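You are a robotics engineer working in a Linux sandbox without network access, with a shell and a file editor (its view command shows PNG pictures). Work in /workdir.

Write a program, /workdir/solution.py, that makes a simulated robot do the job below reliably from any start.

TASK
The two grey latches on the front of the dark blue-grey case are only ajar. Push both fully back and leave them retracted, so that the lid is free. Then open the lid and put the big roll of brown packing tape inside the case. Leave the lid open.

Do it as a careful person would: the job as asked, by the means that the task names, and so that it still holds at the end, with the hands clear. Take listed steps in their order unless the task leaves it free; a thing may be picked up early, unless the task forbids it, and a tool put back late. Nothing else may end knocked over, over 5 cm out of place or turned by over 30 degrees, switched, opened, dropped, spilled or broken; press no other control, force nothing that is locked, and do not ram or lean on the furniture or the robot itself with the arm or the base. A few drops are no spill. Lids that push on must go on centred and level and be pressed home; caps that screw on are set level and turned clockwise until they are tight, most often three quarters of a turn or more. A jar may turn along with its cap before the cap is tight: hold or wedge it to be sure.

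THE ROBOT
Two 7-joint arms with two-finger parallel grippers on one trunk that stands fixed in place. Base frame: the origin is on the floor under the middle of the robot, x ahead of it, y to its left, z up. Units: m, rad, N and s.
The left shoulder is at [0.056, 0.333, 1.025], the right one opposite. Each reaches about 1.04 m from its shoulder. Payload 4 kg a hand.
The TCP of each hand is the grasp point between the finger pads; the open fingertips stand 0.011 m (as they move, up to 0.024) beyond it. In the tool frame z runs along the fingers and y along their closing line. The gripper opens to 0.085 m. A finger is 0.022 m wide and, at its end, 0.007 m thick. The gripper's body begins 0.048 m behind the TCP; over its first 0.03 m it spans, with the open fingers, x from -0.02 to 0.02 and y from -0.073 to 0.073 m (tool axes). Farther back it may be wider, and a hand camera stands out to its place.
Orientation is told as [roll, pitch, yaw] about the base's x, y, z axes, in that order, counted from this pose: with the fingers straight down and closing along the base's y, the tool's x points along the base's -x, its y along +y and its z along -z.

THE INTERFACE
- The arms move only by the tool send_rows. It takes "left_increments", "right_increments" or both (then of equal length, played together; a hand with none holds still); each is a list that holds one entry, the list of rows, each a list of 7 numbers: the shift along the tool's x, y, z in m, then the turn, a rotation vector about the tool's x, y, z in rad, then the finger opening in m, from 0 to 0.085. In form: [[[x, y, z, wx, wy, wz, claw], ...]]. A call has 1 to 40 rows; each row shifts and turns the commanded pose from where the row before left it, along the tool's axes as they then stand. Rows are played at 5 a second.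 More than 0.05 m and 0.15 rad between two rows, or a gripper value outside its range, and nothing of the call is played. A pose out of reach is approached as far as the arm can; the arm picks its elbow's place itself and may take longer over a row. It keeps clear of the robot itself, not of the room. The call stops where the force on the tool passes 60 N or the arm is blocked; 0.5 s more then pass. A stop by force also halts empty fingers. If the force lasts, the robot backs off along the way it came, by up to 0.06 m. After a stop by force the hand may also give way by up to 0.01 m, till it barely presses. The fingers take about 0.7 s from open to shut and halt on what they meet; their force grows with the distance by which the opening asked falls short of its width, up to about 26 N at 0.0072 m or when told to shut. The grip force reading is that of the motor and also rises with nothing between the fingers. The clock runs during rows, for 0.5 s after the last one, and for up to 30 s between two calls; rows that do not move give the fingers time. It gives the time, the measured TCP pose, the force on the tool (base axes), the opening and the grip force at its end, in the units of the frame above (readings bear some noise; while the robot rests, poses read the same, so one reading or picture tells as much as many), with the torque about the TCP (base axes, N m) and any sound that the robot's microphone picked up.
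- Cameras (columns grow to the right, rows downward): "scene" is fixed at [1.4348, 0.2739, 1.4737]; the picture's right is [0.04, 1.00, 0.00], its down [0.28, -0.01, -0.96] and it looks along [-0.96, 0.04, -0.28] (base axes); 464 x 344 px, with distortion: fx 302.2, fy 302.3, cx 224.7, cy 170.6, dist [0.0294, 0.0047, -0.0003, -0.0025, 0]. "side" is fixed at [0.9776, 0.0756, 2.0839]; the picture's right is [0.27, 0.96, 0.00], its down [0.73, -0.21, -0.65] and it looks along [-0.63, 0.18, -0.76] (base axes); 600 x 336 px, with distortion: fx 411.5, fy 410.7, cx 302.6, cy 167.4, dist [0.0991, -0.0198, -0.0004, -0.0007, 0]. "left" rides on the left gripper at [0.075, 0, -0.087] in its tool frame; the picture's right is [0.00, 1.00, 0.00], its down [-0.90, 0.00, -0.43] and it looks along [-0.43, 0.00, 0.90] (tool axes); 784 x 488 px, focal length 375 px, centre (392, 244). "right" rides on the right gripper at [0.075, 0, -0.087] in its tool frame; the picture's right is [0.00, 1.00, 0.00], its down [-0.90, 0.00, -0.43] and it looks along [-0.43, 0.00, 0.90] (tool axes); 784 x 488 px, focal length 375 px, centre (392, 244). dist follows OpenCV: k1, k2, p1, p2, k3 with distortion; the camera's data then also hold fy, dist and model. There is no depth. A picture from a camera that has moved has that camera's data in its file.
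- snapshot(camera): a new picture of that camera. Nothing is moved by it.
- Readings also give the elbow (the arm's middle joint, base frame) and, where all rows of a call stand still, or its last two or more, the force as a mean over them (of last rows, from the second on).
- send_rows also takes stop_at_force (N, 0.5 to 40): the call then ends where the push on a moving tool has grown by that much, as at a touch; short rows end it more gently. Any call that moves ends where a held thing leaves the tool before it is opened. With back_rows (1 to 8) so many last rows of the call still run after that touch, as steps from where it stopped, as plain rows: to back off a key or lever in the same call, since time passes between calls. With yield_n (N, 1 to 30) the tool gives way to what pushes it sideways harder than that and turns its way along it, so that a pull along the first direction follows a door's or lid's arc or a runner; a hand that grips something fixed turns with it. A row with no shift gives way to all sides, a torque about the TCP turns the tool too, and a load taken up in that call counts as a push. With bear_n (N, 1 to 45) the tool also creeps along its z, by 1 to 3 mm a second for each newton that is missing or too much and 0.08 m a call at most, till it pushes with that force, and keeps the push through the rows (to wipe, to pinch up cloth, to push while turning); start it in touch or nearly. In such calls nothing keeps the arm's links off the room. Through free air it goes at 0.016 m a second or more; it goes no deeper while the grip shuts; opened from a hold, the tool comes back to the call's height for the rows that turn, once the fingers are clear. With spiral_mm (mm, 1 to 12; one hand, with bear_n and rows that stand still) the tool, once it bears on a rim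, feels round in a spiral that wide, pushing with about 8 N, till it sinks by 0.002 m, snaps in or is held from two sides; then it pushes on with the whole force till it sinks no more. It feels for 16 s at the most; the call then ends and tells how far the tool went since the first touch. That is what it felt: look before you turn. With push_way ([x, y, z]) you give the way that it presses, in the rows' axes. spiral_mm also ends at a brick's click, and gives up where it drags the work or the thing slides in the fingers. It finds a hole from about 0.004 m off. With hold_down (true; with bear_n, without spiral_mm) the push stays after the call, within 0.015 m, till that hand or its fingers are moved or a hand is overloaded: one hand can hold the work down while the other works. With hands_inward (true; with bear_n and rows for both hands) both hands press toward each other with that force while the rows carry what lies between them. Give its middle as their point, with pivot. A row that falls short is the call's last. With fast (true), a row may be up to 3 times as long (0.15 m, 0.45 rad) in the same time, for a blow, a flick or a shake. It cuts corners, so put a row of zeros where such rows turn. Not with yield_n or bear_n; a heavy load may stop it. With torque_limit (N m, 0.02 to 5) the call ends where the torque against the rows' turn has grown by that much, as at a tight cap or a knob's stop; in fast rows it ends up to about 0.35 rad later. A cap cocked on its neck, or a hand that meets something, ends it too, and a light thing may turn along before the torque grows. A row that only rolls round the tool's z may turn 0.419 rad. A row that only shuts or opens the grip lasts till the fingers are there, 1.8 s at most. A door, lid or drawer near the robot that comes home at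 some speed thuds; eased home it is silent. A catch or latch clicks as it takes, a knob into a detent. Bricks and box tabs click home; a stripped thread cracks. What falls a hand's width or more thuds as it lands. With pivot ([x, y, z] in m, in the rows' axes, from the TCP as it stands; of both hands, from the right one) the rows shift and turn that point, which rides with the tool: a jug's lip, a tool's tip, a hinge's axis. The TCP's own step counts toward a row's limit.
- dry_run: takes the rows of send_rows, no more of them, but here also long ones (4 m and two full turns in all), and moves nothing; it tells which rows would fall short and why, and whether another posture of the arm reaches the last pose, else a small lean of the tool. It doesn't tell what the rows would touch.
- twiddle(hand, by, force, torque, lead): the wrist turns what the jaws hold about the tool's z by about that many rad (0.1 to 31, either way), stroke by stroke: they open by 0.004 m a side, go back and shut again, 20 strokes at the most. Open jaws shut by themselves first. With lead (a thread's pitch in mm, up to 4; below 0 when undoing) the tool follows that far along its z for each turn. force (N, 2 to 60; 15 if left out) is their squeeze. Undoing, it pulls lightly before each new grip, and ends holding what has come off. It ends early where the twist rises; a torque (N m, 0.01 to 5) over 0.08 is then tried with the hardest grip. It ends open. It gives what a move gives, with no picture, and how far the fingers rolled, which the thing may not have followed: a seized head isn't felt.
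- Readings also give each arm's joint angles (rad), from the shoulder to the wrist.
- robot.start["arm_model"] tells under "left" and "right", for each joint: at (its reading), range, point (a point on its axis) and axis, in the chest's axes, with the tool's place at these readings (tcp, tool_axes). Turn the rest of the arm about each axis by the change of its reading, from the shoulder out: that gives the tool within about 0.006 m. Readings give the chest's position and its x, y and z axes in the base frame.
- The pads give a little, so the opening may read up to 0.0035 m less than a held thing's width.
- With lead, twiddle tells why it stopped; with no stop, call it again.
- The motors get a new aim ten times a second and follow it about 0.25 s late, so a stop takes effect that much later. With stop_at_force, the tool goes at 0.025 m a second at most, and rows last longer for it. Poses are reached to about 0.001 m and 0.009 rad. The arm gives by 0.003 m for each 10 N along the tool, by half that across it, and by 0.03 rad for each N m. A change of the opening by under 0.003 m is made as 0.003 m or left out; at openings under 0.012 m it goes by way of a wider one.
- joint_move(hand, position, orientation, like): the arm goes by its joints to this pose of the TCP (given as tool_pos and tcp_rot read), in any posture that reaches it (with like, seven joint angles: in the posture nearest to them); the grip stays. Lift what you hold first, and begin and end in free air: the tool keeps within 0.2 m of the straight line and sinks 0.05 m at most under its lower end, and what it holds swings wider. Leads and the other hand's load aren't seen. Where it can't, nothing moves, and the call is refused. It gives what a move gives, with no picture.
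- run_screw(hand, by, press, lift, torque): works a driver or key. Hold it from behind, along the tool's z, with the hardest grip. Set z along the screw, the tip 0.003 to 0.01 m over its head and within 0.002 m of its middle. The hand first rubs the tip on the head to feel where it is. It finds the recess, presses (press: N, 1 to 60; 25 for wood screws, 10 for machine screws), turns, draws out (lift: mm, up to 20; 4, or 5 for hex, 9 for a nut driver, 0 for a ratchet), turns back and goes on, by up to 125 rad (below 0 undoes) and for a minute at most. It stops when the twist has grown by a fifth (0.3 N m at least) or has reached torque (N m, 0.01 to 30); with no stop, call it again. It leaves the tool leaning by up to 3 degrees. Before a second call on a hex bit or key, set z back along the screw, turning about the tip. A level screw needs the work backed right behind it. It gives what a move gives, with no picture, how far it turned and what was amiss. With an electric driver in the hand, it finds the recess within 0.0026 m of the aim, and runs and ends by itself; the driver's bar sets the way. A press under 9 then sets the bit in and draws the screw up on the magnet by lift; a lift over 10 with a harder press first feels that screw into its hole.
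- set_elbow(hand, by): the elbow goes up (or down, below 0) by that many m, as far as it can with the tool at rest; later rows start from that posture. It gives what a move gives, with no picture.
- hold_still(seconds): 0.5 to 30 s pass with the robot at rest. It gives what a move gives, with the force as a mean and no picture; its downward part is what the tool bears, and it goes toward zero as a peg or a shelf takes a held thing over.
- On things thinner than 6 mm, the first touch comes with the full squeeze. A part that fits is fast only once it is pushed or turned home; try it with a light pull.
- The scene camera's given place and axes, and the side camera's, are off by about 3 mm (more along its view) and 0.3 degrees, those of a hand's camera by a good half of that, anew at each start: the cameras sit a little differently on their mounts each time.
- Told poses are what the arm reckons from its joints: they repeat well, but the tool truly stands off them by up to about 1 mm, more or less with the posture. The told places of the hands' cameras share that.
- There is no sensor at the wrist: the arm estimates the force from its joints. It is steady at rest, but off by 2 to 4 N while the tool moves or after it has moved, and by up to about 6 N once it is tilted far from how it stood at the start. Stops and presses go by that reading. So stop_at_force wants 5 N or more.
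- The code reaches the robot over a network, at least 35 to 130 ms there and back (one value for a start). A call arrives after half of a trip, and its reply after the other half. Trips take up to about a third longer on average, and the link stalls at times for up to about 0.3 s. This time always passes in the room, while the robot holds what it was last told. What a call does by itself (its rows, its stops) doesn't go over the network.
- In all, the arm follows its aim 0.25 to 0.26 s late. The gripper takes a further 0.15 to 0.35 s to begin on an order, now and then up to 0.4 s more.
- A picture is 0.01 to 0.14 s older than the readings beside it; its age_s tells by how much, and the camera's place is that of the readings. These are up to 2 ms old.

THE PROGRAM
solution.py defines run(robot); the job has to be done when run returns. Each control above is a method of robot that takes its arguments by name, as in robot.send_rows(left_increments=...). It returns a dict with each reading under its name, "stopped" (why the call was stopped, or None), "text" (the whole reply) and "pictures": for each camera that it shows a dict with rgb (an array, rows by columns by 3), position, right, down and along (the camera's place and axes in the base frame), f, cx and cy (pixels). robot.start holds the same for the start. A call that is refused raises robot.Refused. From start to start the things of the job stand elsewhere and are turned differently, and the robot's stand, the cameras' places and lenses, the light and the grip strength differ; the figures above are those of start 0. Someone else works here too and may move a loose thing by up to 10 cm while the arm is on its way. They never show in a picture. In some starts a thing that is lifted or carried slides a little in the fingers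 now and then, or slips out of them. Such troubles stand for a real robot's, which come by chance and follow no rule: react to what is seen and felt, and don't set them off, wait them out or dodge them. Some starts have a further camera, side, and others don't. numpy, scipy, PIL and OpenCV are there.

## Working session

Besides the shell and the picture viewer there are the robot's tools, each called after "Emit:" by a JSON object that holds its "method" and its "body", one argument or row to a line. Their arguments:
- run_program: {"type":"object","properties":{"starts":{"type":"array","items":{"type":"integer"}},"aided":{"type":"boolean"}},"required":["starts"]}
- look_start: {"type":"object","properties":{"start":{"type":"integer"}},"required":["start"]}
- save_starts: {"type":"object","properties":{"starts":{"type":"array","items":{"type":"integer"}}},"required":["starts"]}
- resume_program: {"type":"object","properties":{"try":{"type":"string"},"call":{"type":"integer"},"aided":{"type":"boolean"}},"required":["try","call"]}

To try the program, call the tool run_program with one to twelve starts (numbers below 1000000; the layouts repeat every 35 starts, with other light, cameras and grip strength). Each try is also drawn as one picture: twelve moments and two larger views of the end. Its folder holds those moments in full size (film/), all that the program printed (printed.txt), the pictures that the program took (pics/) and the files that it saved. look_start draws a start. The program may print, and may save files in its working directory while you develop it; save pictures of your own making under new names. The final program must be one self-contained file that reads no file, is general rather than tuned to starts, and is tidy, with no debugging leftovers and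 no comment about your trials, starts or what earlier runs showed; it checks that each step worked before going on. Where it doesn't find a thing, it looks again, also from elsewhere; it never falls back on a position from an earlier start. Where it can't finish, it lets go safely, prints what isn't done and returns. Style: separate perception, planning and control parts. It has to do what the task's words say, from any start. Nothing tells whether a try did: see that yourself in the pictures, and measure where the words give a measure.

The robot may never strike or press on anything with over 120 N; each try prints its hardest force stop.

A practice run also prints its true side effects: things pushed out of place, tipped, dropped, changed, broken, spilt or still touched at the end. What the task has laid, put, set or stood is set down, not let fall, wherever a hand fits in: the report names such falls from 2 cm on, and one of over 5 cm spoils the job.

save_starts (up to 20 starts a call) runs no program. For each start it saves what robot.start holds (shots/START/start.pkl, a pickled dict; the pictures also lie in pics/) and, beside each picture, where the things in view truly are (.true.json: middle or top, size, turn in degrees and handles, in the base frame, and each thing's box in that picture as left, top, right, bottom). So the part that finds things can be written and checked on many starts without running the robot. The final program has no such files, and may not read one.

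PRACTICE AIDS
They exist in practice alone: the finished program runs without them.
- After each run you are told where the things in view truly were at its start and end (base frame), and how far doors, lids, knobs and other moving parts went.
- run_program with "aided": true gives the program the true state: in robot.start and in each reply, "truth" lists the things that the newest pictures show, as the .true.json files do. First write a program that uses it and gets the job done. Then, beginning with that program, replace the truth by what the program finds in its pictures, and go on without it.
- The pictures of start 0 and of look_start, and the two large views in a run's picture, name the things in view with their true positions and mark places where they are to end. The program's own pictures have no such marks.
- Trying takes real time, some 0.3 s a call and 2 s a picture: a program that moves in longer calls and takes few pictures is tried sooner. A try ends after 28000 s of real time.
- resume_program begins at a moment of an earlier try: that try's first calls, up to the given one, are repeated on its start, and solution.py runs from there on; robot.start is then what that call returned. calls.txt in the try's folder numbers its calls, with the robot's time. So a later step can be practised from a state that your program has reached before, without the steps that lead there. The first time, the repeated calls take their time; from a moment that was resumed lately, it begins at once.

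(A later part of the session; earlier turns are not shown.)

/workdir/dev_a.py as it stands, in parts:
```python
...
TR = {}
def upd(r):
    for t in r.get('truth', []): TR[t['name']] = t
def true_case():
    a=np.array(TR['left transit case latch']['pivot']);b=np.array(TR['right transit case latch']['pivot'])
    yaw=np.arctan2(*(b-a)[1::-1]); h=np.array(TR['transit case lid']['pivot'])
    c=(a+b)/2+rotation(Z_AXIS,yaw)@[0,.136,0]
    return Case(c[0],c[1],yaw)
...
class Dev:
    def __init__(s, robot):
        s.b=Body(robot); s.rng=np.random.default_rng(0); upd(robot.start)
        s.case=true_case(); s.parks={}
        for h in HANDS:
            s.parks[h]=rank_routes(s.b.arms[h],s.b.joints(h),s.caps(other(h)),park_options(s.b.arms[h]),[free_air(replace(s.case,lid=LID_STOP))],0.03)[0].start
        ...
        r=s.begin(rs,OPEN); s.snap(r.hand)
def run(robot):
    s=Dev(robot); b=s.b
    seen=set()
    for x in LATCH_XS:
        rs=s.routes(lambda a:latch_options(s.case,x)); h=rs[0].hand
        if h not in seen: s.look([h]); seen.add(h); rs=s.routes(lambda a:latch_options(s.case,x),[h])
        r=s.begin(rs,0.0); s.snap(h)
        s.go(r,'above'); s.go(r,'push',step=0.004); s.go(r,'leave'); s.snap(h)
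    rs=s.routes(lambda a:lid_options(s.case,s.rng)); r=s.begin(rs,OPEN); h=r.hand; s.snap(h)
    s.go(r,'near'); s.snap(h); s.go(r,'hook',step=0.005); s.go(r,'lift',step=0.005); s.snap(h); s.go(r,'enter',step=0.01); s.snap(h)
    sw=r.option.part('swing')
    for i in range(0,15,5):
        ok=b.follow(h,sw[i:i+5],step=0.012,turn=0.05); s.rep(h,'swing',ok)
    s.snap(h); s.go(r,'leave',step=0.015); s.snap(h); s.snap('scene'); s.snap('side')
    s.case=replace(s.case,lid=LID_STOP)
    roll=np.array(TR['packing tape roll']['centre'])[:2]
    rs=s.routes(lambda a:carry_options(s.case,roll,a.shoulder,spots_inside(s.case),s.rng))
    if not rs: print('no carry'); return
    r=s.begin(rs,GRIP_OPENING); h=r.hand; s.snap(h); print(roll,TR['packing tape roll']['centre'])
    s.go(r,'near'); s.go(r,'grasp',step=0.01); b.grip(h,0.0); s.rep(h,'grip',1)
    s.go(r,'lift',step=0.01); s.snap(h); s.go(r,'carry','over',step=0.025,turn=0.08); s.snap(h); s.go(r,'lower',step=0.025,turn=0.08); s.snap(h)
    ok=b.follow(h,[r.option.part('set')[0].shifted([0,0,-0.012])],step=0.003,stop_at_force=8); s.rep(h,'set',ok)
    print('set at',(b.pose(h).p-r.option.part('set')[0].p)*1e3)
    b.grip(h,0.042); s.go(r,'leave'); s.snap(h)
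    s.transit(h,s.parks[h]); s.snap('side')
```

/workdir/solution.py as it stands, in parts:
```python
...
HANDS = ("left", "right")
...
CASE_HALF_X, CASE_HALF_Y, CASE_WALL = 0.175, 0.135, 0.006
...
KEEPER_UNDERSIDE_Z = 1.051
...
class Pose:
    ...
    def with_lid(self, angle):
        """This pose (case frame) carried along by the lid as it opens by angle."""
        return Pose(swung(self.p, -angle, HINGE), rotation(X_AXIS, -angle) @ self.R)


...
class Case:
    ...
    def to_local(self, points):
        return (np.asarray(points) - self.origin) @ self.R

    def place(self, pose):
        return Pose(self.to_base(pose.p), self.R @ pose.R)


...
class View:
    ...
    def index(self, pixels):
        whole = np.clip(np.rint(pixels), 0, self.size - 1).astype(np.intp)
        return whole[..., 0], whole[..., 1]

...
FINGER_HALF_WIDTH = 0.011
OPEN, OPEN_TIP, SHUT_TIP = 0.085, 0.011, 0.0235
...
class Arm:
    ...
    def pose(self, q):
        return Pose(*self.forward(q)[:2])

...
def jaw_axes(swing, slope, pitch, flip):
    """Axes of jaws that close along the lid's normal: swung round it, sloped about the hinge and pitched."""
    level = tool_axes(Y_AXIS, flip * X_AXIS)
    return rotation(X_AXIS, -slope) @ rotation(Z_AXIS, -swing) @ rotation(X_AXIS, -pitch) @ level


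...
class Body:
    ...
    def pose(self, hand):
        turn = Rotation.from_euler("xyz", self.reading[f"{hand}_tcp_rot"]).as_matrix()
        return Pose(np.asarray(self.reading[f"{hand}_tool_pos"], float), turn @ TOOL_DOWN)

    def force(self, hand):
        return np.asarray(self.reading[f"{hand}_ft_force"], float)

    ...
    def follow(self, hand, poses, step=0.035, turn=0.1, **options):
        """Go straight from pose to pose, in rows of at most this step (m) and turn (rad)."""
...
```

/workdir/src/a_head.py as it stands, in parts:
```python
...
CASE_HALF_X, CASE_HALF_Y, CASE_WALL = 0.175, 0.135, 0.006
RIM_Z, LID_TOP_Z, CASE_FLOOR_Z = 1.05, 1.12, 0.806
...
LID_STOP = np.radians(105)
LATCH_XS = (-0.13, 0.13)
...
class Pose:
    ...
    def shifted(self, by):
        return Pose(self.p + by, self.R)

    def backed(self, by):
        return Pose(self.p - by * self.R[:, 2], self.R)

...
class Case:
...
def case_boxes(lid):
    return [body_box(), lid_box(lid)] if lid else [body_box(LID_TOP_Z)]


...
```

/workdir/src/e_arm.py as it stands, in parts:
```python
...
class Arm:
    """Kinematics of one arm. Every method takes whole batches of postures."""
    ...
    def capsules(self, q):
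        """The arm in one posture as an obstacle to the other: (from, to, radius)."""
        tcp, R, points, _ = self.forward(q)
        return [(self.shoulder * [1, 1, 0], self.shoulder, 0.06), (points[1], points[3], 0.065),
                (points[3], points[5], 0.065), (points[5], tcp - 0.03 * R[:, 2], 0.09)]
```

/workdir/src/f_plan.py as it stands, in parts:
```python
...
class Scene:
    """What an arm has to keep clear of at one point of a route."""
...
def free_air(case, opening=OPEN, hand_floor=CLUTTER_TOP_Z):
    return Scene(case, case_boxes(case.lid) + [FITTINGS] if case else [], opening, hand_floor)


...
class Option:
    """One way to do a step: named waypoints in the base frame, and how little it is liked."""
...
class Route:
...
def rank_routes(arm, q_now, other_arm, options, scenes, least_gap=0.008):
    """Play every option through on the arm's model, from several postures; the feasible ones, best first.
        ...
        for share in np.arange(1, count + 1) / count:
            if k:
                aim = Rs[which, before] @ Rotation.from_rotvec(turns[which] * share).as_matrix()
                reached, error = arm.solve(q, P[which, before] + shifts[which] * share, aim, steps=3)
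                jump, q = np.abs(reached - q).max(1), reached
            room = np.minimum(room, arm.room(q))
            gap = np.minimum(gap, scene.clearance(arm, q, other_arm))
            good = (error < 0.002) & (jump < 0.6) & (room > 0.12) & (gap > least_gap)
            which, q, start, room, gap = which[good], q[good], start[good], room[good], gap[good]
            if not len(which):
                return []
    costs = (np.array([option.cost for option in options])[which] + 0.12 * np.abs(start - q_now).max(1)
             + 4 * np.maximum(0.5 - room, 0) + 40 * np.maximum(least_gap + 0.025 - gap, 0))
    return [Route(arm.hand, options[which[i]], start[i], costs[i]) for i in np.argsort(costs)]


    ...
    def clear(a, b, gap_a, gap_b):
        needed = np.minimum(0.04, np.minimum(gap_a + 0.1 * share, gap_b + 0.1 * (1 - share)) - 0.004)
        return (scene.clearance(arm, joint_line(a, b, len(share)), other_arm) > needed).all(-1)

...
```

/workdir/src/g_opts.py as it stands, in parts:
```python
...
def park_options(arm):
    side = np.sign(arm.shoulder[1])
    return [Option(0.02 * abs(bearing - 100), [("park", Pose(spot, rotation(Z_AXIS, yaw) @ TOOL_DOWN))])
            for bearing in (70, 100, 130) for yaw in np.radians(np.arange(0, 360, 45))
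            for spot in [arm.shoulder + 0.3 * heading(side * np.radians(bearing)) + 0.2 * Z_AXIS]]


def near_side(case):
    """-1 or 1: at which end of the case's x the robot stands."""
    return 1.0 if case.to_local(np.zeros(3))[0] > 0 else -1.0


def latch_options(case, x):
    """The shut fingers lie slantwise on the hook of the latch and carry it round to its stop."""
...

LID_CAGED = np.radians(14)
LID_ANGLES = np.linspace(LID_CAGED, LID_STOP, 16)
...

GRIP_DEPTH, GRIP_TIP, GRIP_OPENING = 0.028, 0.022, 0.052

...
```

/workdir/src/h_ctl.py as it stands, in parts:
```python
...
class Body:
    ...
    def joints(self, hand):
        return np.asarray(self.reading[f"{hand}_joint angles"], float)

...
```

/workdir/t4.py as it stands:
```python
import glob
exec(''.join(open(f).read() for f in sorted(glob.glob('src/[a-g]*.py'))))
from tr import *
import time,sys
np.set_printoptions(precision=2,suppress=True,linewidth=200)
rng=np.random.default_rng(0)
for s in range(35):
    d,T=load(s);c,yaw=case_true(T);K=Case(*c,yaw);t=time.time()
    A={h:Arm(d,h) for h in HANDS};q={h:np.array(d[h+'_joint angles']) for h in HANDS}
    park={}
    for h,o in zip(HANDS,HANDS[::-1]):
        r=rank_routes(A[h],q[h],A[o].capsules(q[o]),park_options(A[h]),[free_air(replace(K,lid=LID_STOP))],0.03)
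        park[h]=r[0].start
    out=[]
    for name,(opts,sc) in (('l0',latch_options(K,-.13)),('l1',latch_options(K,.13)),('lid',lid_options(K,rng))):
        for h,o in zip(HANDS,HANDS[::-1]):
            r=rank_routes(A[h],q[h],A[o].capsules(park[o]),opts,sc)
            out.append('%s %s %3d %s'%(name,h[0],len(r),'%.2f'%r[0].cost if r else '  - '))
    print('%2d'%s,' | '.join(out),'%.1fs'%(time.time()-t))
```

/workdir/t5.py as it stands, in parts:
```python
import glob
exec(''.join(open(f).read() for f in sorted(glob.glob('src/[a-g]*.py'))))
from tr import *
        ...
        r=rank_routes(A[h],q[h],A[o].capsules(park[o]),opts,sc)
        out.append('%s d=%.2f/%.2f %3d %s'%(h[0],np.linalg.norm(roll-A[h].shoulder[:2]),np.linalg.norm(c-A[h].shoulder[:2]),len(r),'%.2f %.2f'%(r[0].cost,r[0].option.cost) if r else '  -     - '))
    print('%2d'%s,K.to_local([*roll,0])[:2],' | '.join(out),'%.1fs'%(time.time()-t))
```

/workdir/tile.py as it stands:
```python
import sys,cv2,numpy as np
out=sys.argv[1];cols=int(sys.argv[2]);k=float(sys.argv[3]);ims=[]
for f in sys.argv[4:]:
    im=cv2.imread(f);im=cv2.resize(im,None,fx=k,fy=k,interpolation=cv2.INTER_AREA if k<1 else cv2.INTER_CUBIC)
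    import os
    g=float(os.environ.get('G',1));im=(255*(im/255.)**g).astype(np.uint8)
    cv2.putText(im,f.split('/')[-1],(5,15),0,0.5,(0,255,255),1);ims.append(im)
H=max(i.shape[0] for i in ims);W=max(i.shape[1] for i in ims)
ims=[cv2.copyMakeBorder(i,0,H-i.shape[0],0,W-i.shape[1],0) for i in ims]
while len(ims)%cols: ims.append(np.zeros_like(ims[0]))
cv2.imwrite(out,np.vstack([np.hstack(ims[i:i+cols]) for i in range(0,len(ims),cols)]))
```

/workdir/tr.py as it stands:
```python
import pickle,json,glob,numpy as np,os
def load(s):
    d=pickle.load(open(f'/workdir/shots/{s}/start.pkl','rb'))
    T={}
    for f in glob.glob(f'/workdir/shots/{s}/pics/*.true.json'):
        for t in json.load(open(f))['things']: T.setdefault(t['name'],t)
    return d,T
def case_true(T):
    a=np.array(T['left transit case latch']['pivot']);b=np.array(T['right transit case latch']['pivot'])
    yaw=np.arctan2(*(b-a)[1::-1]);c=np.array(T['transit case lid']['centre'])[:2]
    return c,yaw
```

View /workdir/runs/009_start0/film.png

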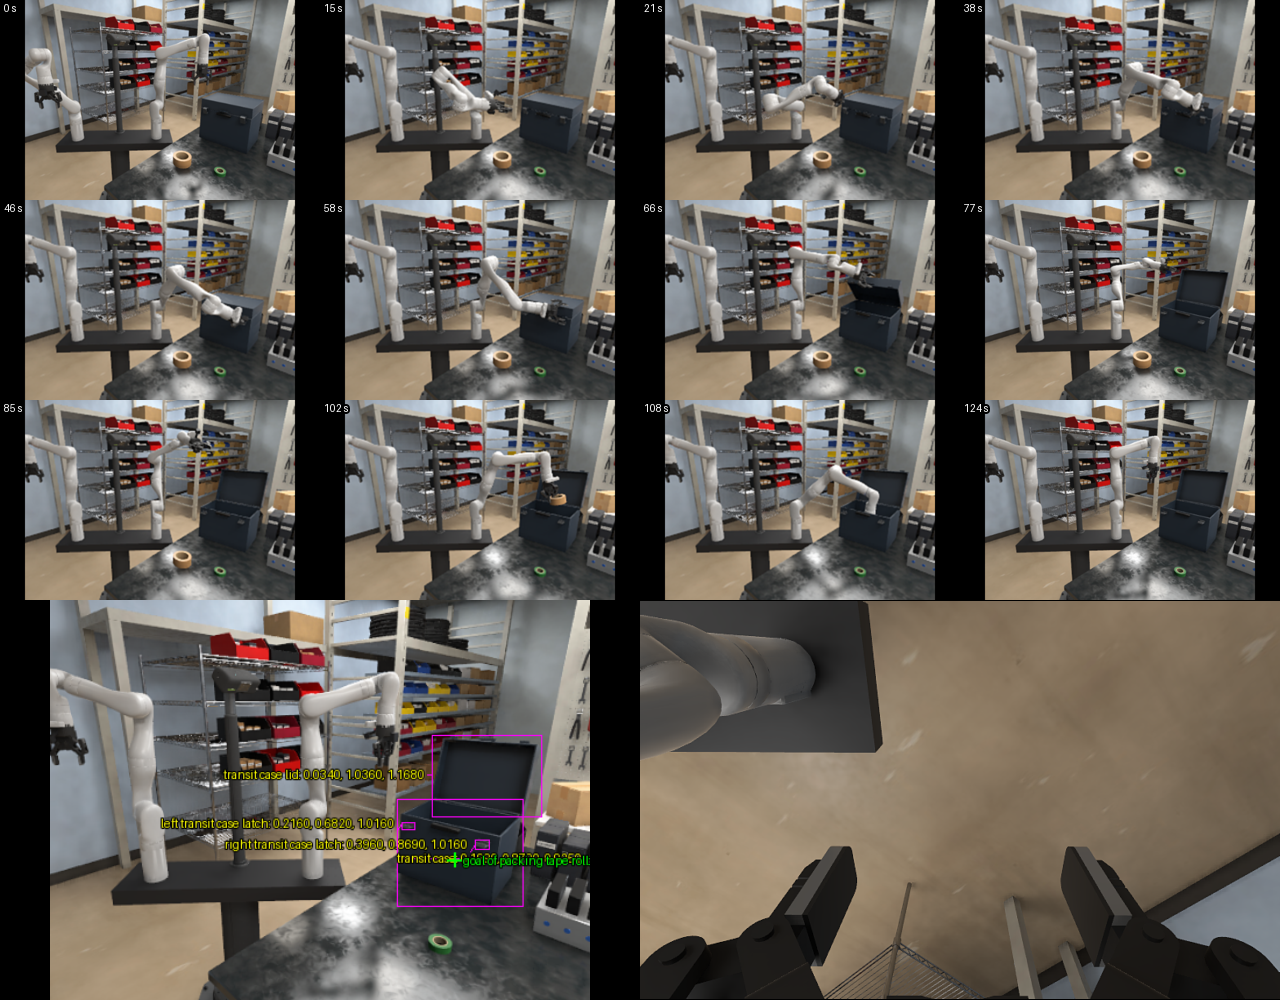

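```bash
cd /workdir && ls runs/009_start25/pics/*.png | tr '\n' ' ' | sed 's#runs/009_start25/pics/##g'; G=0.6 python3 tile.py v/a.png 3 0.62 runs/009_start0/pics/0{33,35,39,41,47,49}_left.png $(ls runs/009_start25/pics/0*_left.png | sed -n 2,7p)
```

```text
000_left.png 000_right.png 000_scene.png 000_side.png 005_right.png 010_right.png 015_right.png 018_right.png 024_right.png 034_left.png 036_left.png 040_left.png 042_left.png 048_left.png 050_left.png 051_scene.png 052_side.png 060_right.png 066_right.png 069_right.png 071_right.png 076_right.png 080_side.png 
```

View /workdir/v/a.png

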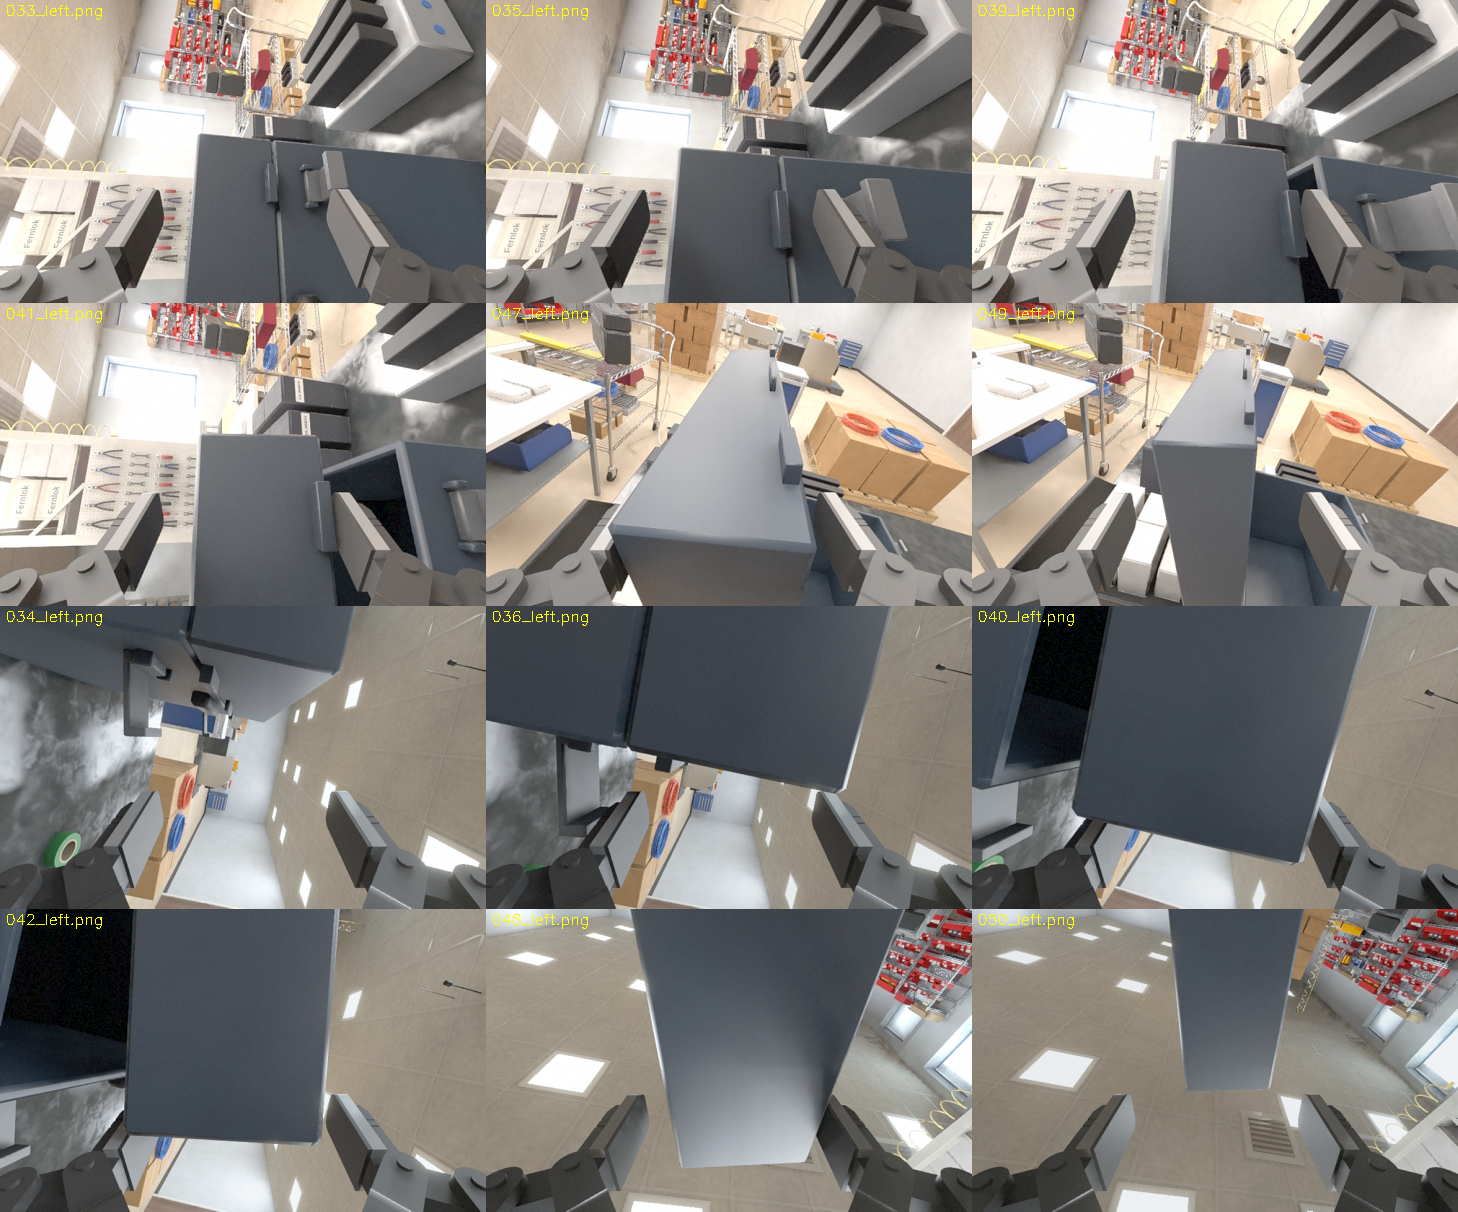

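```bash
cd /workdir && sed -n 28,36p runs/009_start0/calls.txt | cut -c1-120; sed -n 28,38p runs/009_start25/calls.txt | cut -c1-120
python3 - <<'EOF'
s=open('dev_a.py').read()
open('dev_lib.py','w').write(s[:s.index('def run(robot)')].replace("upd(robot.start)\n","upd(robot.start)\n        if not TR: upd(robot.snapshot(camera='side'))\n"))
EOF
cat > dev_b.py <<'EOF'
def run(robot):
    s=Dev(robot); b=s.b; K0=s.case
    h=min(HANDS,key=lambda h:np.linalg.norm(s.case.to_local(b.pose(h).p)-[0,-.2,1.08]))
    def where(tag):
        upd(robot.snapshot(camera='side')); K=true_case()
        print(tag,'case moved',K0.to_local([K.x,K.y,0])[:2]*1e3,'%.2f'%np.degrees(K.yaw-K0.yaw),'lid',TR['transit case lid']['now'],'err',(b.pose(h).p-b.aims[h].p)@K0.R*1e3,'F',b.force(h)@K0.R)
    P=b.pose(h); Rl=K0.R.T@P.R; x=-0.13 if K0.to_local(P.p)[0]<0 else 0.13
    flip=1 if Rl[2,1]*jaw_axes(0,0,0,1)[2,1]>0 else -1; sw=np.arctan2(Rl[0,2],Rl[1,2]); print(h,x,flip,np.degrees(sw))
    def at(inset,slope,angle,dz=0.0):
        R=jaw_axes(sw,np.radians(slope),0,flip); up=R[:,1]*np.sign(R[2,1]); lead=FINGER_HALF_WIDTH*R[:,0]*np.sign(R[1,0])
        c=np.array([x+0.008+lead[0],-CASE_HALF_Y+inset,KEEPER_UNDERSIDE_Z+dz])
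        return K0.place(Pose(c-lead+OPEN/2*up-OPEN_TIP*R[:,2],R).with_lid(np.radians(angle)))
    b.follow(h,[at(-.02,12,0,-.0045)]); b.follow(h,[at(-.001,12,0,-.0065)],step=.005); where('hook')
    b.follow(h,[at(-.001,12,3,-.0065),at(-.001,12,6.5)],step=.005); where('lift')
    b.follow(h,[at(-.001,-12,9,-.0015)],step=.005,turn=.05); where('slope')
    for i in (0.005,0.012,0.02,0.032):
        b.follow(h,[at(i,-12,9,-.0015-i*.21)],step=.003); where('in %.3f'%i)
EOF
cat src/[a-h]*.py dev_lib.py dev_b.py > solution.py
```

```text
28 56.5 s snapshot
29 58.1 s send_rows
30 60.1 s send_rows
31 60.1 s snapshot
32 61.6 s send_rows
33 61.7 s snapshot
34 66.3 s send_rows
35 70.8 s send_rows
36 75.3 s send_rows
28 60.5 s snapshot
29 62.1 s send_rows
30 64.0 s send_rows
31 64.1 s snapshot
32 65.8 s send_rows
33 65.9 s snapshot
34 69.5 s send_rows
35 73.1 s send_rows
36 76.8 s send_rows
37 76.9 s snapshot
38 78.7 s send_rows
```

Emit:
{"method": "resume_program", "body": {
  "try": "009_start0",
  "call": 27,
  "aided": true
}}

```text
start 0: the program ran to its end; ended at 69 s after 15 calls; force stops 0; side effects: transit case lid is still touched; picture: runs/010_start0/film.png
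truly, at the start (base frame, m): left transit case latch middle [0.227, 0.685, 1.035], turned to 25.0 degrees (shut 0.0, open 80.0); right transit case latch middle [0.411, 0.869, 1.035], turned to 25.0 degrees (shut 0.0, open 80.0); transit case lid middle [0.211, 0.885, 1.102], turned to -0.0 degrees (shut 0.0, open 105.0); packing tape roll middle [0.503, 0.471, 0.824], turned -1.0 degrees; transit case middle [0.216, 0.88, 0.925], turned 45.0 degrees
truly, at the end (base frame, m): left transit case latch middle [0.225, 0.693, 1.016], turned to 80.0 degrees (shut 0.0, open 80.0); right transit case latch middle [0.4, 0.886, 1.016], turned to 80.0 degrees (shut 0.0, open 80.0); transit case lid middle [0.194, 0.898, 1.115], turned to 5.4 degrees (shut 0.0, open 105.0); packing tape roll middle [0.503, 0.471, 0.824], turned -1.0 degrees; transit case middle [0.203, 0.89, 0.925], turned 48.0 degrees; valve manifold middle [0.53, 1.096, 0.87], turned 45.0 degrees; insulating tape middle [0.607, 0.666, 0.809], turned 45.0 degrees
truly, parts that move: left transit case latch turns from 0 (shut) to 80 (open) degrees: 25 at the start, 25 to 80 on the way, 80 at the end; right transit case latch turns from 0 (shut) to 80 (open) degrees: 25 at the start, 25 to 80 on the way, 80 at the end; transit case lid turns from 0 (shut) to 105 (open) degrees: -0 at the start, -0 to 8 on the way, 5.4 at the end
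left 0.13 1 50.51657753499696
hook case moved [0. 0.] 0.00 lid -0.0 err [-1.012  0.225 -0.391] F [0.914 1.912 2.7  ]
lift case moved [0. 0.] 0.00 lid 6.2 err [-0.605 -0.241 -1.202] F [ 1.203 -0.35  -4.6  ]
slope case moved [0. 0.] 0.00 lid 8.0 err [-0.847 -0.153 -0.988] F [-1.563  2.541 -3.8  ]
in 0.005 case moved [0. 0.] 0.00 lid 7.5 err [-0.287 -4.074 -1.512] F [-0.204 -2.9   -2.8  ]
in 0.012 case moved [-0.072  1.41 ] 0.62 lid 7.1 err [ 1.33  -7.148 -0.765] F [ 0.228 -5.868 -0.6  ]
in 0.020 case moved [-0.905  8.08 ] 1.71 lid 6.4 err [ 2.864 -6.721 -1.154] F [ 2.556 -3.953 -2.3  ]
in 0.032 case moved [-3.174 16.817] 2.81 lid 5.4 err [ 2.408 -6.584 -1.388] F [ 4.116 -5.363 -3.3  ]
```

Emit:
{"method": "resume_program", "body": {
  "try": "009_start25",
  "call": 27,
  "aided": true
}}

```text
start 25: the program ran to its end; ended at 72 s after 15 calls; force stops 0; side effects: transit case lid is still touched; picture: runs/011_start25/film.png
truly, at the start (base frame, m): left transit case latch middle [0.518, -0.324, 1.035], turned to 25.0 degrees (shut 0.0, open 80.0); right transit case latch middle [0.702, -0.508, 1.035], turned to 25.0 degrees (shut 0.0, open 80.0); transit case lid middle [0.717, -0.308, 1.102], turned to -0.0 degrees (shut 0.0, open 105.0); packing tape roll middle [0.398, -0.366, 0.824], turned 106.0 degrees; transit case middle [0.712, -0.313, 0.925], turned -45.0 degrees
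truly, at the end (base frame, m): left transit case latch middle [0.53, -0.307, 1.016], turned to 80.0 degrees (shut 0.0, open 80.0); right transit case latch middle [0.705, -0.499, 1.016], turned to 80.0 degrees (shut 0.0, open 80.0); transit case lid middle [0.736, -0.295, 1.115], turned to 5.4 degrees (shut 0.0, open 105.0); packing tape roll middle [0.398, -0.366, 0.824], turned 106.0 degrees; transit case middle [0.727, -0.303, 0.925], turned -48.0 degrees
truly, parts that move: left transit case latch turns from 0 (shut) to 80 (open) degrees: 25 at the start, 25 to 80 on the way, 80 at the end; right transit case latch turns from 0 (shut) to 80 (open) degrees: 25 at the start, 25 to 80 on the way, 80 at the end; transit case lid turns from 0 (shut) to 105 (open) degrees: -0 at the start, -0 to 8 on the way, 5.4 at the end
left -0.13 -1 70.03850183256152
hook case moved [0. 0.] 0.00 lid -0.0 err [-0.396  0.998  0.098] F [-2.266 -1.125 -0.3  ]
lift case moved [0. 0.] 0.00 lid 6.2 err [ 0.327  0.005 -0.861] F [-6.085 -1.398 -6.7  ]
slope case moved [0. 0.] 0.00 lid 8.0 err [ 0.216  0.095 -0.86 ] F [-4.246 -1.261 -6.4  ]
in 0.005 case moved [0.018 0.354] -0.16 lid 7.5 err [-0.274 -3.756 -1.185] F [-3.056 -5.578 -5.2  ]
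in 0.012 case moved [0.072 1.41 ] -0.62 lid 7.0 err [-1.329 -8.245 -0.938] F [-4.196 -8.827 -4.8  ]
in 0.020 case moved [0.901 9.15 ] -1.56 lid 6.3 err [-1.726 -5.983 -1.327] F [-7.725 -6.272 -4.3  ]
in 0.032 case moved [ 3.883 17.522] -2.81 lid 5.4 err [-1.699 -7.542 -1.061] F [-8.365 -7.897 -4.5  ]
```

```bash
cd /workdir && python3 - <<'EOF'
s=open('src/g_opts.py').read()
a=s.index('LID_CAGED = '); b=s.index('GRIP_DEPTH, GRIP_TIP')
new='''LID_RIDE = np.radians([4, 9, 15, 22, 29, 36, 43, 50])
LID_ENTER = np.radians(54)
LID_CAGE = np.linspace(np.radians(60), LID_STOP, 8)


def under_keeper(corner, R):
    """The open tool (case frame) with the leading corner of its lower pad at this point."""
    lead = FINGER_HALF_WIDTH * R[:, 0] * np.sign(R[1, 0])
    return Pose(corner - lead + OPEN / 2 * R[:, 1] * np.sign(R[2, 1]) - OPEN_TIP * R[:, 2], R)


def lid_options(case, rng, count=300):
    """The lower of the open fingers lifts the lid by a latch's keeper.

    Near its balance, where the lid is light, the finger slides in under the rim. The lid then
    lies loosely between the two fingers, which ease it over to its stop."""
    away = -near_side(case)
    knots = np.radians([0, 25, 50, 75, 105])
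    options = []
    for _ in range(count):
        far, flip = rng.random() < 0.4, rng.choice((-1, 1))
        corner = np.array([away * (LATCH_XS[far] + 0.006), -CASE_HALF_Y - 0.001, KEEPER_UNDERSIDE_Z])
        swings = np.radians(np.cumsum(np.r_[rng.uniform(45, 70), rng.normal(0, (10, 10, 16, 16))]))
        swings = np.clip(swings, 0.2, np.radians([70, 75, 75, 100, 100]))
        pitches = np.radians(np.r_[0, 0, 0, rng.choice((0, 0, -8, -15), 2)])
        last_x = rng.choice((corner[0], -away * (CASE_HALF_X - 0.024)), p=(0.7, 0.3) if far else (0, 1))

        def axes(angle, slope=0.0):
            return jaw_axes(away * np.interp(angle, knots, swings), slope, np.interp(angle, knots, pitches), flip)

        def riding(angle, inset=0.0):
            slope = np.interp(angle, (0, LID_RIDE[-1]), np.radians([12, -10]))
            return under_keeper(corner + [0, inset, -0.2 * inset], axes(angle, slope)).with_lid(angle)

        def caging(angle):
            x = np.interp(angle, (LID_ENTER, LID_CAGE[-3 if far else 0]), (corner[0], last_x))
            height = (RIM_Z + LID_TOP_Z) / 2 - 0.03 * np.sin(np.interp(angle, knots, pitches))
            return Pose([x, 0.024 - CASE_HALF_Y, height] - OPEN_TIP * axes(angle)[:, 2], axes(angle)).with_lid(angle)

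        hook = riding(0.0).shifted([0, 0, -0.0065])
        way = ([("ready", hook.shifted([-away * 0.04, -0.065, 0.004])), ("near", hook.shifted([-away * 0.005, -0.02, 0.002])),
                ("hook", hook)] + [("ride", riding(angle)) for angle in LID_RIDE] + [("enter", riding(LID_ENTER, 0.013))]
               + [("cage", caging(angle)) for angle in LID_CAGE] + [("leave", caging(LID_STOP).backed(0.085))])
        cost = 0.6 * far + 0.4 * np.abs(np.diff(swings)).sum() + 1.0 * np.abs(pitches).max()
        options.append(Option(cost, [(name, case.place(pose)) for name, pose in way]))
    return options, [Scene(case, case_boxes(angle)) for angle in (0, 0, 0, *LID_RIDE, LID_ENTER, *LID_CAGE, LID_STOP)]


'''
open('src/g_opts.py','w').write(s[:a]+new+s[b:])
s=open('t4.py').read()
s=s.replace("(('l0',latch_options(K,-.13)),('l1',latch_options(K,.13)),('lid',lid_options(K,rng)))","(('lid',lid_options(K,rng)),)").replace("'%.2f'%r[0].cost if r","'%.2f %.2f'%(r[0].cost,r[0].option.cost) if r")
open('t6.py','w').write(s)
EOF
python3 t6.py
```

```text
 0 lid l   0   -  | lid r   0   -  0.9s
 1 lid l 127 1.34 0.33 | lid r   0   -  1.0s
 2 lid l 282 0.96 0.22 | lid r   0   -  1.3s
 3 lid l  82 1.32 0.16 | lid r   0   -  0.9s
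 4 lid l  71 1.93 0.32 | lid r   0   -  1.1s
 5 lid l 141 1.16 0.22 | lid r   0   -  1.0s
 6 lid l 173 0.96 0.22 | lid r   0   -  1.2s
 7 lid l   0   -  | lid r   0   -  0.9s
 8 lid l 196 1.03 0.23 | lid r   0   -  1.2s
 9 lid l  57 1.41 0.21 | lid r   0   -  1.0s
10 lid l   9 2.34 0.24 | lid r   0   -  1.0s
11 lid l 189 1.41 0.15 | lid r  15 2.36 0.60 1.2s
12 lid l  74 1.27 0.25 | lid r   0   -  1.0s
13 lid l 248 1.03 0.13 | lid r   0   -  1.2s
14 lid l   0   -  | lid r   0   -  0.8s
15 lid l 137 1.05 0.21 | lid r   0   -  1.1s
16 lid l  54 1.38 0.12 | lid r   0   -  1.0s
17 lid l  53 1.30 0.34 | lid r   0   -  1.0s
18 lid l 229 0.97 0.08 | lid r   0   -  1.2s
19 lid l 111 1.23 0.13 | lid r   0   -  1.0s
20 lid l  15 1.45 0.22 | lid r   0   -  0.9s
21 lid l   0   -  | lid r   0   -  0.9s
22 lid l 105 1.22 0.23 | lid r   0   -  1.0s
23 lid l 289 1.19 0.11 | lid r   0   -  1.4s
24 lid l 139 1.11 0.19 | lid r   0   -  1.1s
25 lid l  14 1.36 0.11 | lid r   0   -  1.0s
26 lid l 223 1.05 0.29 | lid r   0   -  1.2s
27 lid l 245 1.18 0.32 | lid r   6 3.13 0.53 1.2s
28 lid l  28 1.37 0.11 | lid r   0   -  0.9s
29 lid l 325 1.14 0.18 | lid r   0   -  1.4s
30 lid l 236 0.90 0.12 | lid r   0   -  1.2s
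31 lid l 171 1.88 0.22 | lid r   0   -  1.4s
32 lid l 226 1.30 0.27 | lid r   9 3.10 0.55 1.3s
33 lid l 318 1.04 0.24 | lid r   0   -  1.3s
34 lid l   0   -  | lid r   0   -  0.9s
```

```bash
cd /workdir && cat > t7.py <<'EOF'
import glob,sys
src=''.join(open(f).read() for f in sorted(glob.glob('src/[a-g]*.py')))
src=src.replace("            which, q, start, room, gap = which[good]","            if (~good).sum(): LOG.append('%s%d:e%d j%d r%d%s g%d /%d'%(options[0].way[k][0],k,(error>=.002).sum(),(jump>=.6).sum(),((room<=.12)&(error<.002)).sum(),np.bincount(np.minimum(q-arm.low,arm.high-q).argmin(1)[(room<=.12)&(error<.002)],minlength=7),((gap<=least_gap)&(error<.002)&(room>.12)).sum(),len(good)))\n            which, q, start, room, gap = which[good]")
LOG=[]
exec(src)
from tr import *
np.set_printoptions(precision=2,suppress=True,linewidth=200)
rng=np.random.default_rng(0)
for s in map(int,sys.argv[1:]):
    d,T=load(s);c,yaw=case_true(T);K=Case(*c,yaw)
    A={h:Arm(d,h) for h in HANDS};q={h:np.array(d[h+'_joint angles']) for h in HANDS}
    park={h:rank_routes(A[h],q[h],A[o].capsules(q[o]),park_options(A[h]),[free_air(replace(K,lid=LID_STOP))],0.03)[0].start for h,o in zip(HANDS,HANDS[::-1])}
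    opts,sc=lid_options(K,rng)
    for h,o in zip(HANDS,HANDS[::-1]):
        LOG.clear();r=rank_routes(A[h],q[h],A[o].capsules(park[o]),opts,sc)
        print(s,h,K.to_local(A[h].shoulder)[:2],len(r));print('   ','\n    '.join(LOG))
print(A['left'].low,A['left'].high)
EOF
python3 t7.py 0 7 14 21
```

```text
0 left [-0.5  -0.29] 0
    ready0:e44 j0 r6[6 0 0 0 0 0 0] g17 /245
    near1:e0 j0 r0[0 0 0 0 0 0 0] g44 /178
    near1:e0 j0 r0[0 0 0 0 0 0 0] g40 /134
    hook2:e0 j0 r0[0 0 0 0 0 0 0] g20 /94
    ride6:e0 j0 r3[0 0 0 0 3 0 0] g2 /74
    ride7:e2 j0 r2[0 0 0 0 2 0 0] g3 /69
    ride8:e6 j3 r4[0 0 0 0 2 0 2] g0 /62
    ride9:e4 j15 r4[0 0 0 0 4 0 0] g5 /51
    ride10:e1 j4 r0[0 0 0 0 0 0 0] g5 /28
    enter11:e0 j0 r0[0 0 0 0 0 0 0] g4 /19
    cage12:e0 j0 r0[0 0 0 0 0 0 0] g6 /15
    cage12:e0 j0 r0[0 0 0 0 0 0 0] g7 /9
    cage15:e0 j0 r0[0 0 0 0 0 0 0] g2 /2
0 right [-0.96 -0.76] 0
    
7 left [-0.42 -0.24] 0
    ready0:e101 j0 r5[0 0 0 4 1 0 0] g8 /360
    near1:e0 j0 r0[0 0 0 0 0 0 0] g81 /246
    near1:e0 j0 r0[0 0 0 0 0 0 0] g39 /165
    hook2:e0 j0 r0[0 0 0 0 0 0 0] g33 /126
    ride4:e0 j0 r0[0 0 0 0 0 0 0] g3 /93
    ride5:e0 j0 r0[0 0 0 0 0 0 0] g3 /90
    ride8:e0 j0 r3[0 0 0 0 3 0 0] g0 /87
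    ride9:e10 j1 r12[ 0  0  0  0  2  0 10] g0 /84
    ride10:e11 j0 r1[0 0 0 0 1 0 0] g3 /61
    enter11:e2 j1 r0[0 0 0 0 0 0 0] g7 /46
    cage12:e0 j8 r0[0 0 0 0 0 0 0] g10 /37
    cage12:e0 j0 r0[0 0 0 0 0 0 0] g18 /23
    cage13:e0 j0 r0[0 0 0 0 0 0 0] g5 /5
7 right [-0.89 -0.71] 0
    
14 left [-1.08 -0.47] 0
    
14 right [-0.42 -0.39] 0
    ready0:e0 j0 r17[ 0  0  0 13  4  0  0] g0 /100
    near1:e0 j0 r4[0 0 0 2 2 0 0] g24 /83
    near1:e0 j0 r1[0 0 0 0 1 0 0] g20 /55
    hook2:e0 j0 r0[0 0 0 0 0 0 0] g18 /34
    ride7:e1 j0 r0[0 0 0 0 0 0 0] g0 /16
    ride8:e9 j10 r0[0 0 0 0 0 0 0] g0 /15
    cage12:e0 j0 r0[0 0 0 0 0 0 0] g1 /1
21 left [-0.97  0.01] 0
    ready0:e5 j0 r26[ 0  0  0  0  0  0 26] g289 /320
21 right [-0.5  -0.45] 0
    ready0:e0 j0 r1[0 0 0 0 1 0 0] g0 /30
    near1:e0 j0 r3[0 0 0 0 3 0 0] g4 /29
    near1:e0 j0 r1[0 0 0 0 1 0 0] g0 /22
    hook2:e0 j0 r1[0 0 0 0 1 0 0] g4 /21
    ride5:e0 j0 r0[0 0 0 0 0 0 0] g4 /16
    ride8:e0 j4 r0[0 0 0 0 0 0 0] g0 /12
    ride9:e2 j1 r0[0 0 0 0 0 0 0] g0 /8
    ride10:e0 j0 r0[0 0 0 0 0 0 0] g3 /5
    enter11:e0 j0 r0[0 0 0 0 0 0 0] g2 /2
[-3.05 -2.2  -3.05  0.03 -3.05 -2.04 -3.05] [3.05 2.2  3.05 2.53 3.05 2.04 3.05]
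```

```bash
cd /workdir && python3 - <<'EOF'
s=open('src/g_opts.py').read()
a=s.index('LID_RIDE = '); b=s.index('GRIP_DEPTH, GRIP_TIP')
new='''LID_RIDE = np.radians([4, 9, 15, 22, 29, 36, 43, 50])
LID_ENTER = np.radians(54)
LID_CAGE = np.radians([59, 63, 67, 71, 75, 80, 86, 92, 99, 105])


def under_keeper(corner, R):
    """The open tool (case frame) with the leading corner of its lower pad at this point."""
    lead = FINGER_HALF_WIDTH * R[:, 0] * np.sign(R[1, 0])
    return Pose(corner - lead + OPEN / 2 * R[:, 1] * np.sign(R[2, 1]) - OPEN_TIP * R[:, 2], R)


def lid_options(case, rng, count=300):
    """The lower of the open fingers lifts the lid by a latch's keeper.

    Near its balance, where the lid is light, the finger slides in under the rim and along it to the
    nearer corner. The lid then lies loosely between the two fingers, which ease it over to its stop."""
    away = -near_side(case)
    knots = np.radians([0, 25, 54, 67, 80, 105])
    options = []
    for _ in range(count):
        far, flip = rng.random() < 0.5, rng.choice((-1, 1))
        corner = np.array([away * (LATCH_XS[far] + 0.006), -CASE_HALF_Y - 0.001, KEEPER_UNDERSIDE_Z])
        last_x = corner[0] if far and rng.random() < 0.3 else -away * (CASE_HALF_X - 0.024)
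        first, entering = rng.uniform((42, 5), (55, 40)) if far else rng.uniform((45, 20), (72, 65))
        last = rng.uniform(5, 40) if last_x == corner[0] else rng.uniform(30, 100)
        swings = np.radians([first, rng.uniform(first, entering) if first < entering else rng.uniform(entering, first),
                             entering, entering, (entering + 3 * last) / 4, last])
        pitches = np.radians(np.r_[0, 0, 0, 0, rng.choice((0, 0, -8, -15), 2)])

        def axes(angle, slope=0.0):
            return jaw_axes(away * np.interp(angle, knots, swings), slope, np.interp(angle, knots, pitches), flip)

        def riding(angle, inset=0.0):
            slope = np.interp(angle, (0, LID_RIDE[-1]), np.radians([12, -10]))
            return under_keeper(corner + [0, inset, -0.2 * inset], axes(angle, slope)).with_lid(angle)

        def caging(angle):
            x = np.interp(angle, LID_CAGE[[0, 3]], (corner[0] if far else last_x, last_x))
            height = (RIM_Z + LID_TOP_Z) / 2 - 0.03 * np.sin(np.interp(angle, knots, pitches))
            return Pose([x, 0.02 - CASE_HALF_Y, height] - OPEN_TIP * axes(angle)[:, 2], axes(angle)).with_lid(angle)

        hook = riding(0.0).shifted([0, 0, -0.0065])
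        way = ([("ready", hook.shifted([-away * 0.04, -0.065, 0.004])), ("near", hook.shifted([-away * 0.005, -0.02, 0.002])),
                ("hook", hook)] + [("ride", riding(angle)) for angle in LID_RIDE] + [("enter", riding(LID_ENTER, 0.013))]
               + [("cage", caging(angle)) for angle in LID_CAGE] + [("leave", caging(LID_STOP).backed(0.085))])
        cost = 0.6 * far + 0.4 * np.abs(np.diff(swings)).sum() + 1.0 * np.abs(pitches).max()
        options.append(Option(cost, [(name, case.place(pose)) for name, pose in way]))
    return options, [Scene(case, case_boxes(angle)) for angle in (0, 0, 0, *LID_RIDE, LID_ENTER, *LID_CAGE, LID_STOP)]


'''
open('src/g_opts.py','w').write(s[:a]+new+s[b:])
EOF
python3 t6.py | awk '{printf "%s %s %s %s | %s %s %s   ;",$1,$4,$5,$6,$(NF-3),$(NF-2),$(NF-1); if (NR%3==0) print ""}'; python3 t7.py 0 7 14 21 34
```

```text
0 41 2.07 1.09 | r 0 -   ;1 66 1.17 0.46 | r 0 -   ;2 277 0.93 0.24 | r 0 -   ;
3 22 1.39 0.32 | r 0 -   ;4 122 1.57 0.93 | r 0 -   ;5 72 0.98 0.31 | r 0 -   ;
6 122 0.81 0.12 | r 0 -   ;7 21 2.39 1.32 | r 0 -   ;8 156 1.10 0.27 | r 0 -   ;
9 35 1.63 0.34 | r 0 -   ;10 78 1.78 1.02 | r 0 -   ;11 88 1.27 0.16 | 14 2.20 0.51   ;
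12 25 1.31 0.40 | r 0 -   ;13 176 0.92 0.14 | r 0 -   ;14 0 - | | 22 2.94 1.35   ;
15 113 1.16 0.45 | r 0 -   ;16 19 1.36 0.15 | r 0 -   ;17 17 1.28 0.28 | r 0 -   ;
18 192 1.13 0.27 | r 0 -   ;19 44 1.17 0.33 | r 0 -   ;20 6 1.47 0.23 | r 0 -   ;
21 0 - | | r 0 -   ;22 38 1.27 0.26 | r 0 -   ;23 367 1.30 0.10 | r 0 -   ;
24 51 1.12 0.15 | r 0 -   ;25 5 1.71 0.44 | r 0 -   ;26 149 0.94 0.21 | r 0 -   ;
27 175 0.89 0.02 | r 0 -   ;28 4 2.66 0.44 | r 0 -   ;29 291 0.75 0.08 | r 0 -   ;
30 183 0.80 0.10 | r 0 -   ;31 206 1.63 0.81 | r 0 -   ;32 153 1.02 0.18 | 5 3.22 0.83   ;
33 224 1.02 0.09 | r 0 -   ;34 0 - | | r 0 -   ;0 left [-0.5  -0.29] 41
    ready0:e29 j0 r0[0 0 0 0 0 0 0] g0 /140
    near1:e0 j0 r0[0 0 0 0 0 0 0] g16 /111
    hook2:e0 j0 r0[0 0 0 0 0 0 0] g16 /95
    ride7:e0 j0 r5[0 0 0 0 0 0 5] g0 /79
    ride8:e7 j0 r8[0 0 0 0 0 0 8] g0 /74
    cage12:e0 j0 r3[0 0 0 3 0 0 0] g0 /59
    leave22:e0 j0 r1[0 0 0 0 0 1 0] g9 /56
    leave22:e0 j0 r3[0 0 0 0 0 3 0] g2 /46
0 right [-0.96 -0.76] 0
    
7 left [-0.42 -0.24] 10
    ready0:e105 j0 r0[0 0 0 0 0 0 0] g0 /335
    near1:e0 j0 r0[0 0 0 0 0 0 0] g54 /230
    hook2:e0 j0 r0[0 0 0 0 0 0 0] g60 /176
    ride7:e0 j0 r1[0 0 0 0 0 0 1] g0 /116
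    ride8:e3 j0 r18[ 0  0  0  0  0  0 18] g0 /115
    ride9:e7 j0 r0[0 0 0 0 0 0 0] g0 /94
    cage12:e0 j0 r3[0 0 0 0 0 3 0] g0 /87
    cage17:e2 j0 r1[0 0 0 0 0 1 0] g0 /84
    cage18:e3 j2 r6[0 0 0 0 0 6 0] g0 /81
    cage19:e0 j0 r9[0 0 0 0 0 9 0] g0 /71
    cage20:e0 j0 r7[0 0 0 0 0 7 0] g0 /62
    cage21:e0 j0 r6[0 0 0 0 0 6 0] g0 /55
    leave22:e0 j0 r5[0 0 0 0 0 5 0] g15 /49
    leave22:e0 j0 r3[0 0 0 0 0 3 0] g4 /29
    leave22:e0 j0 r1[0 0 0 0 0 1 0] g11 /22
7 right [-0.89 -0.71] 0
    
14 left [-1.08 -0.47] 0
    
14 right [-0.42 -0.39] 24
    ready0:e9 j0 r13[ 0  0  0  0 13  0  0] g0 /110
    near1:e0 j0 r0[0 0 0 0 0 0 0] g35 /88
    hook2:e0 j0 r0[0 0 0 0 0 0 0] g10 /53
    ride7:e0 j1 r0[0 0 0 0 0 0 0] g0 /43
    ride8:e16 j0 r0[0 0 0 0 0 0 0] g0 /42
    cage18:e0 j0 r2[0 0 0 0 0 2 0] g0 /26
21 left [-0.97  0.01] 0
    ready0:e2 j0 r12[ 0  0  0  0  0  0 12] g88 /105
    ride8:e0 j0 r1[0 0 0 0 0 0 1] g0 /3
    ride9:e0 j0 r1[0 0 0 0 0 0 1] g0 /2
    ride10:e0 j0 r1[0 0 0 0 0 0 1] g0 /1
21 right [-0.5  -0.45] 0
    
34 left [-0.98  0.04] 0
    ready0:e1 j0 r2[0 0 0 0 0 0 2] g32 /35
34 right [-0.52 -0.42] 0
    
[-3.05 -2.2  -3.05  0.03 -3.05 -2.04 -3.05] [3.05 2.2  3.05 2.53 3.05 2.04 3.05]
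```

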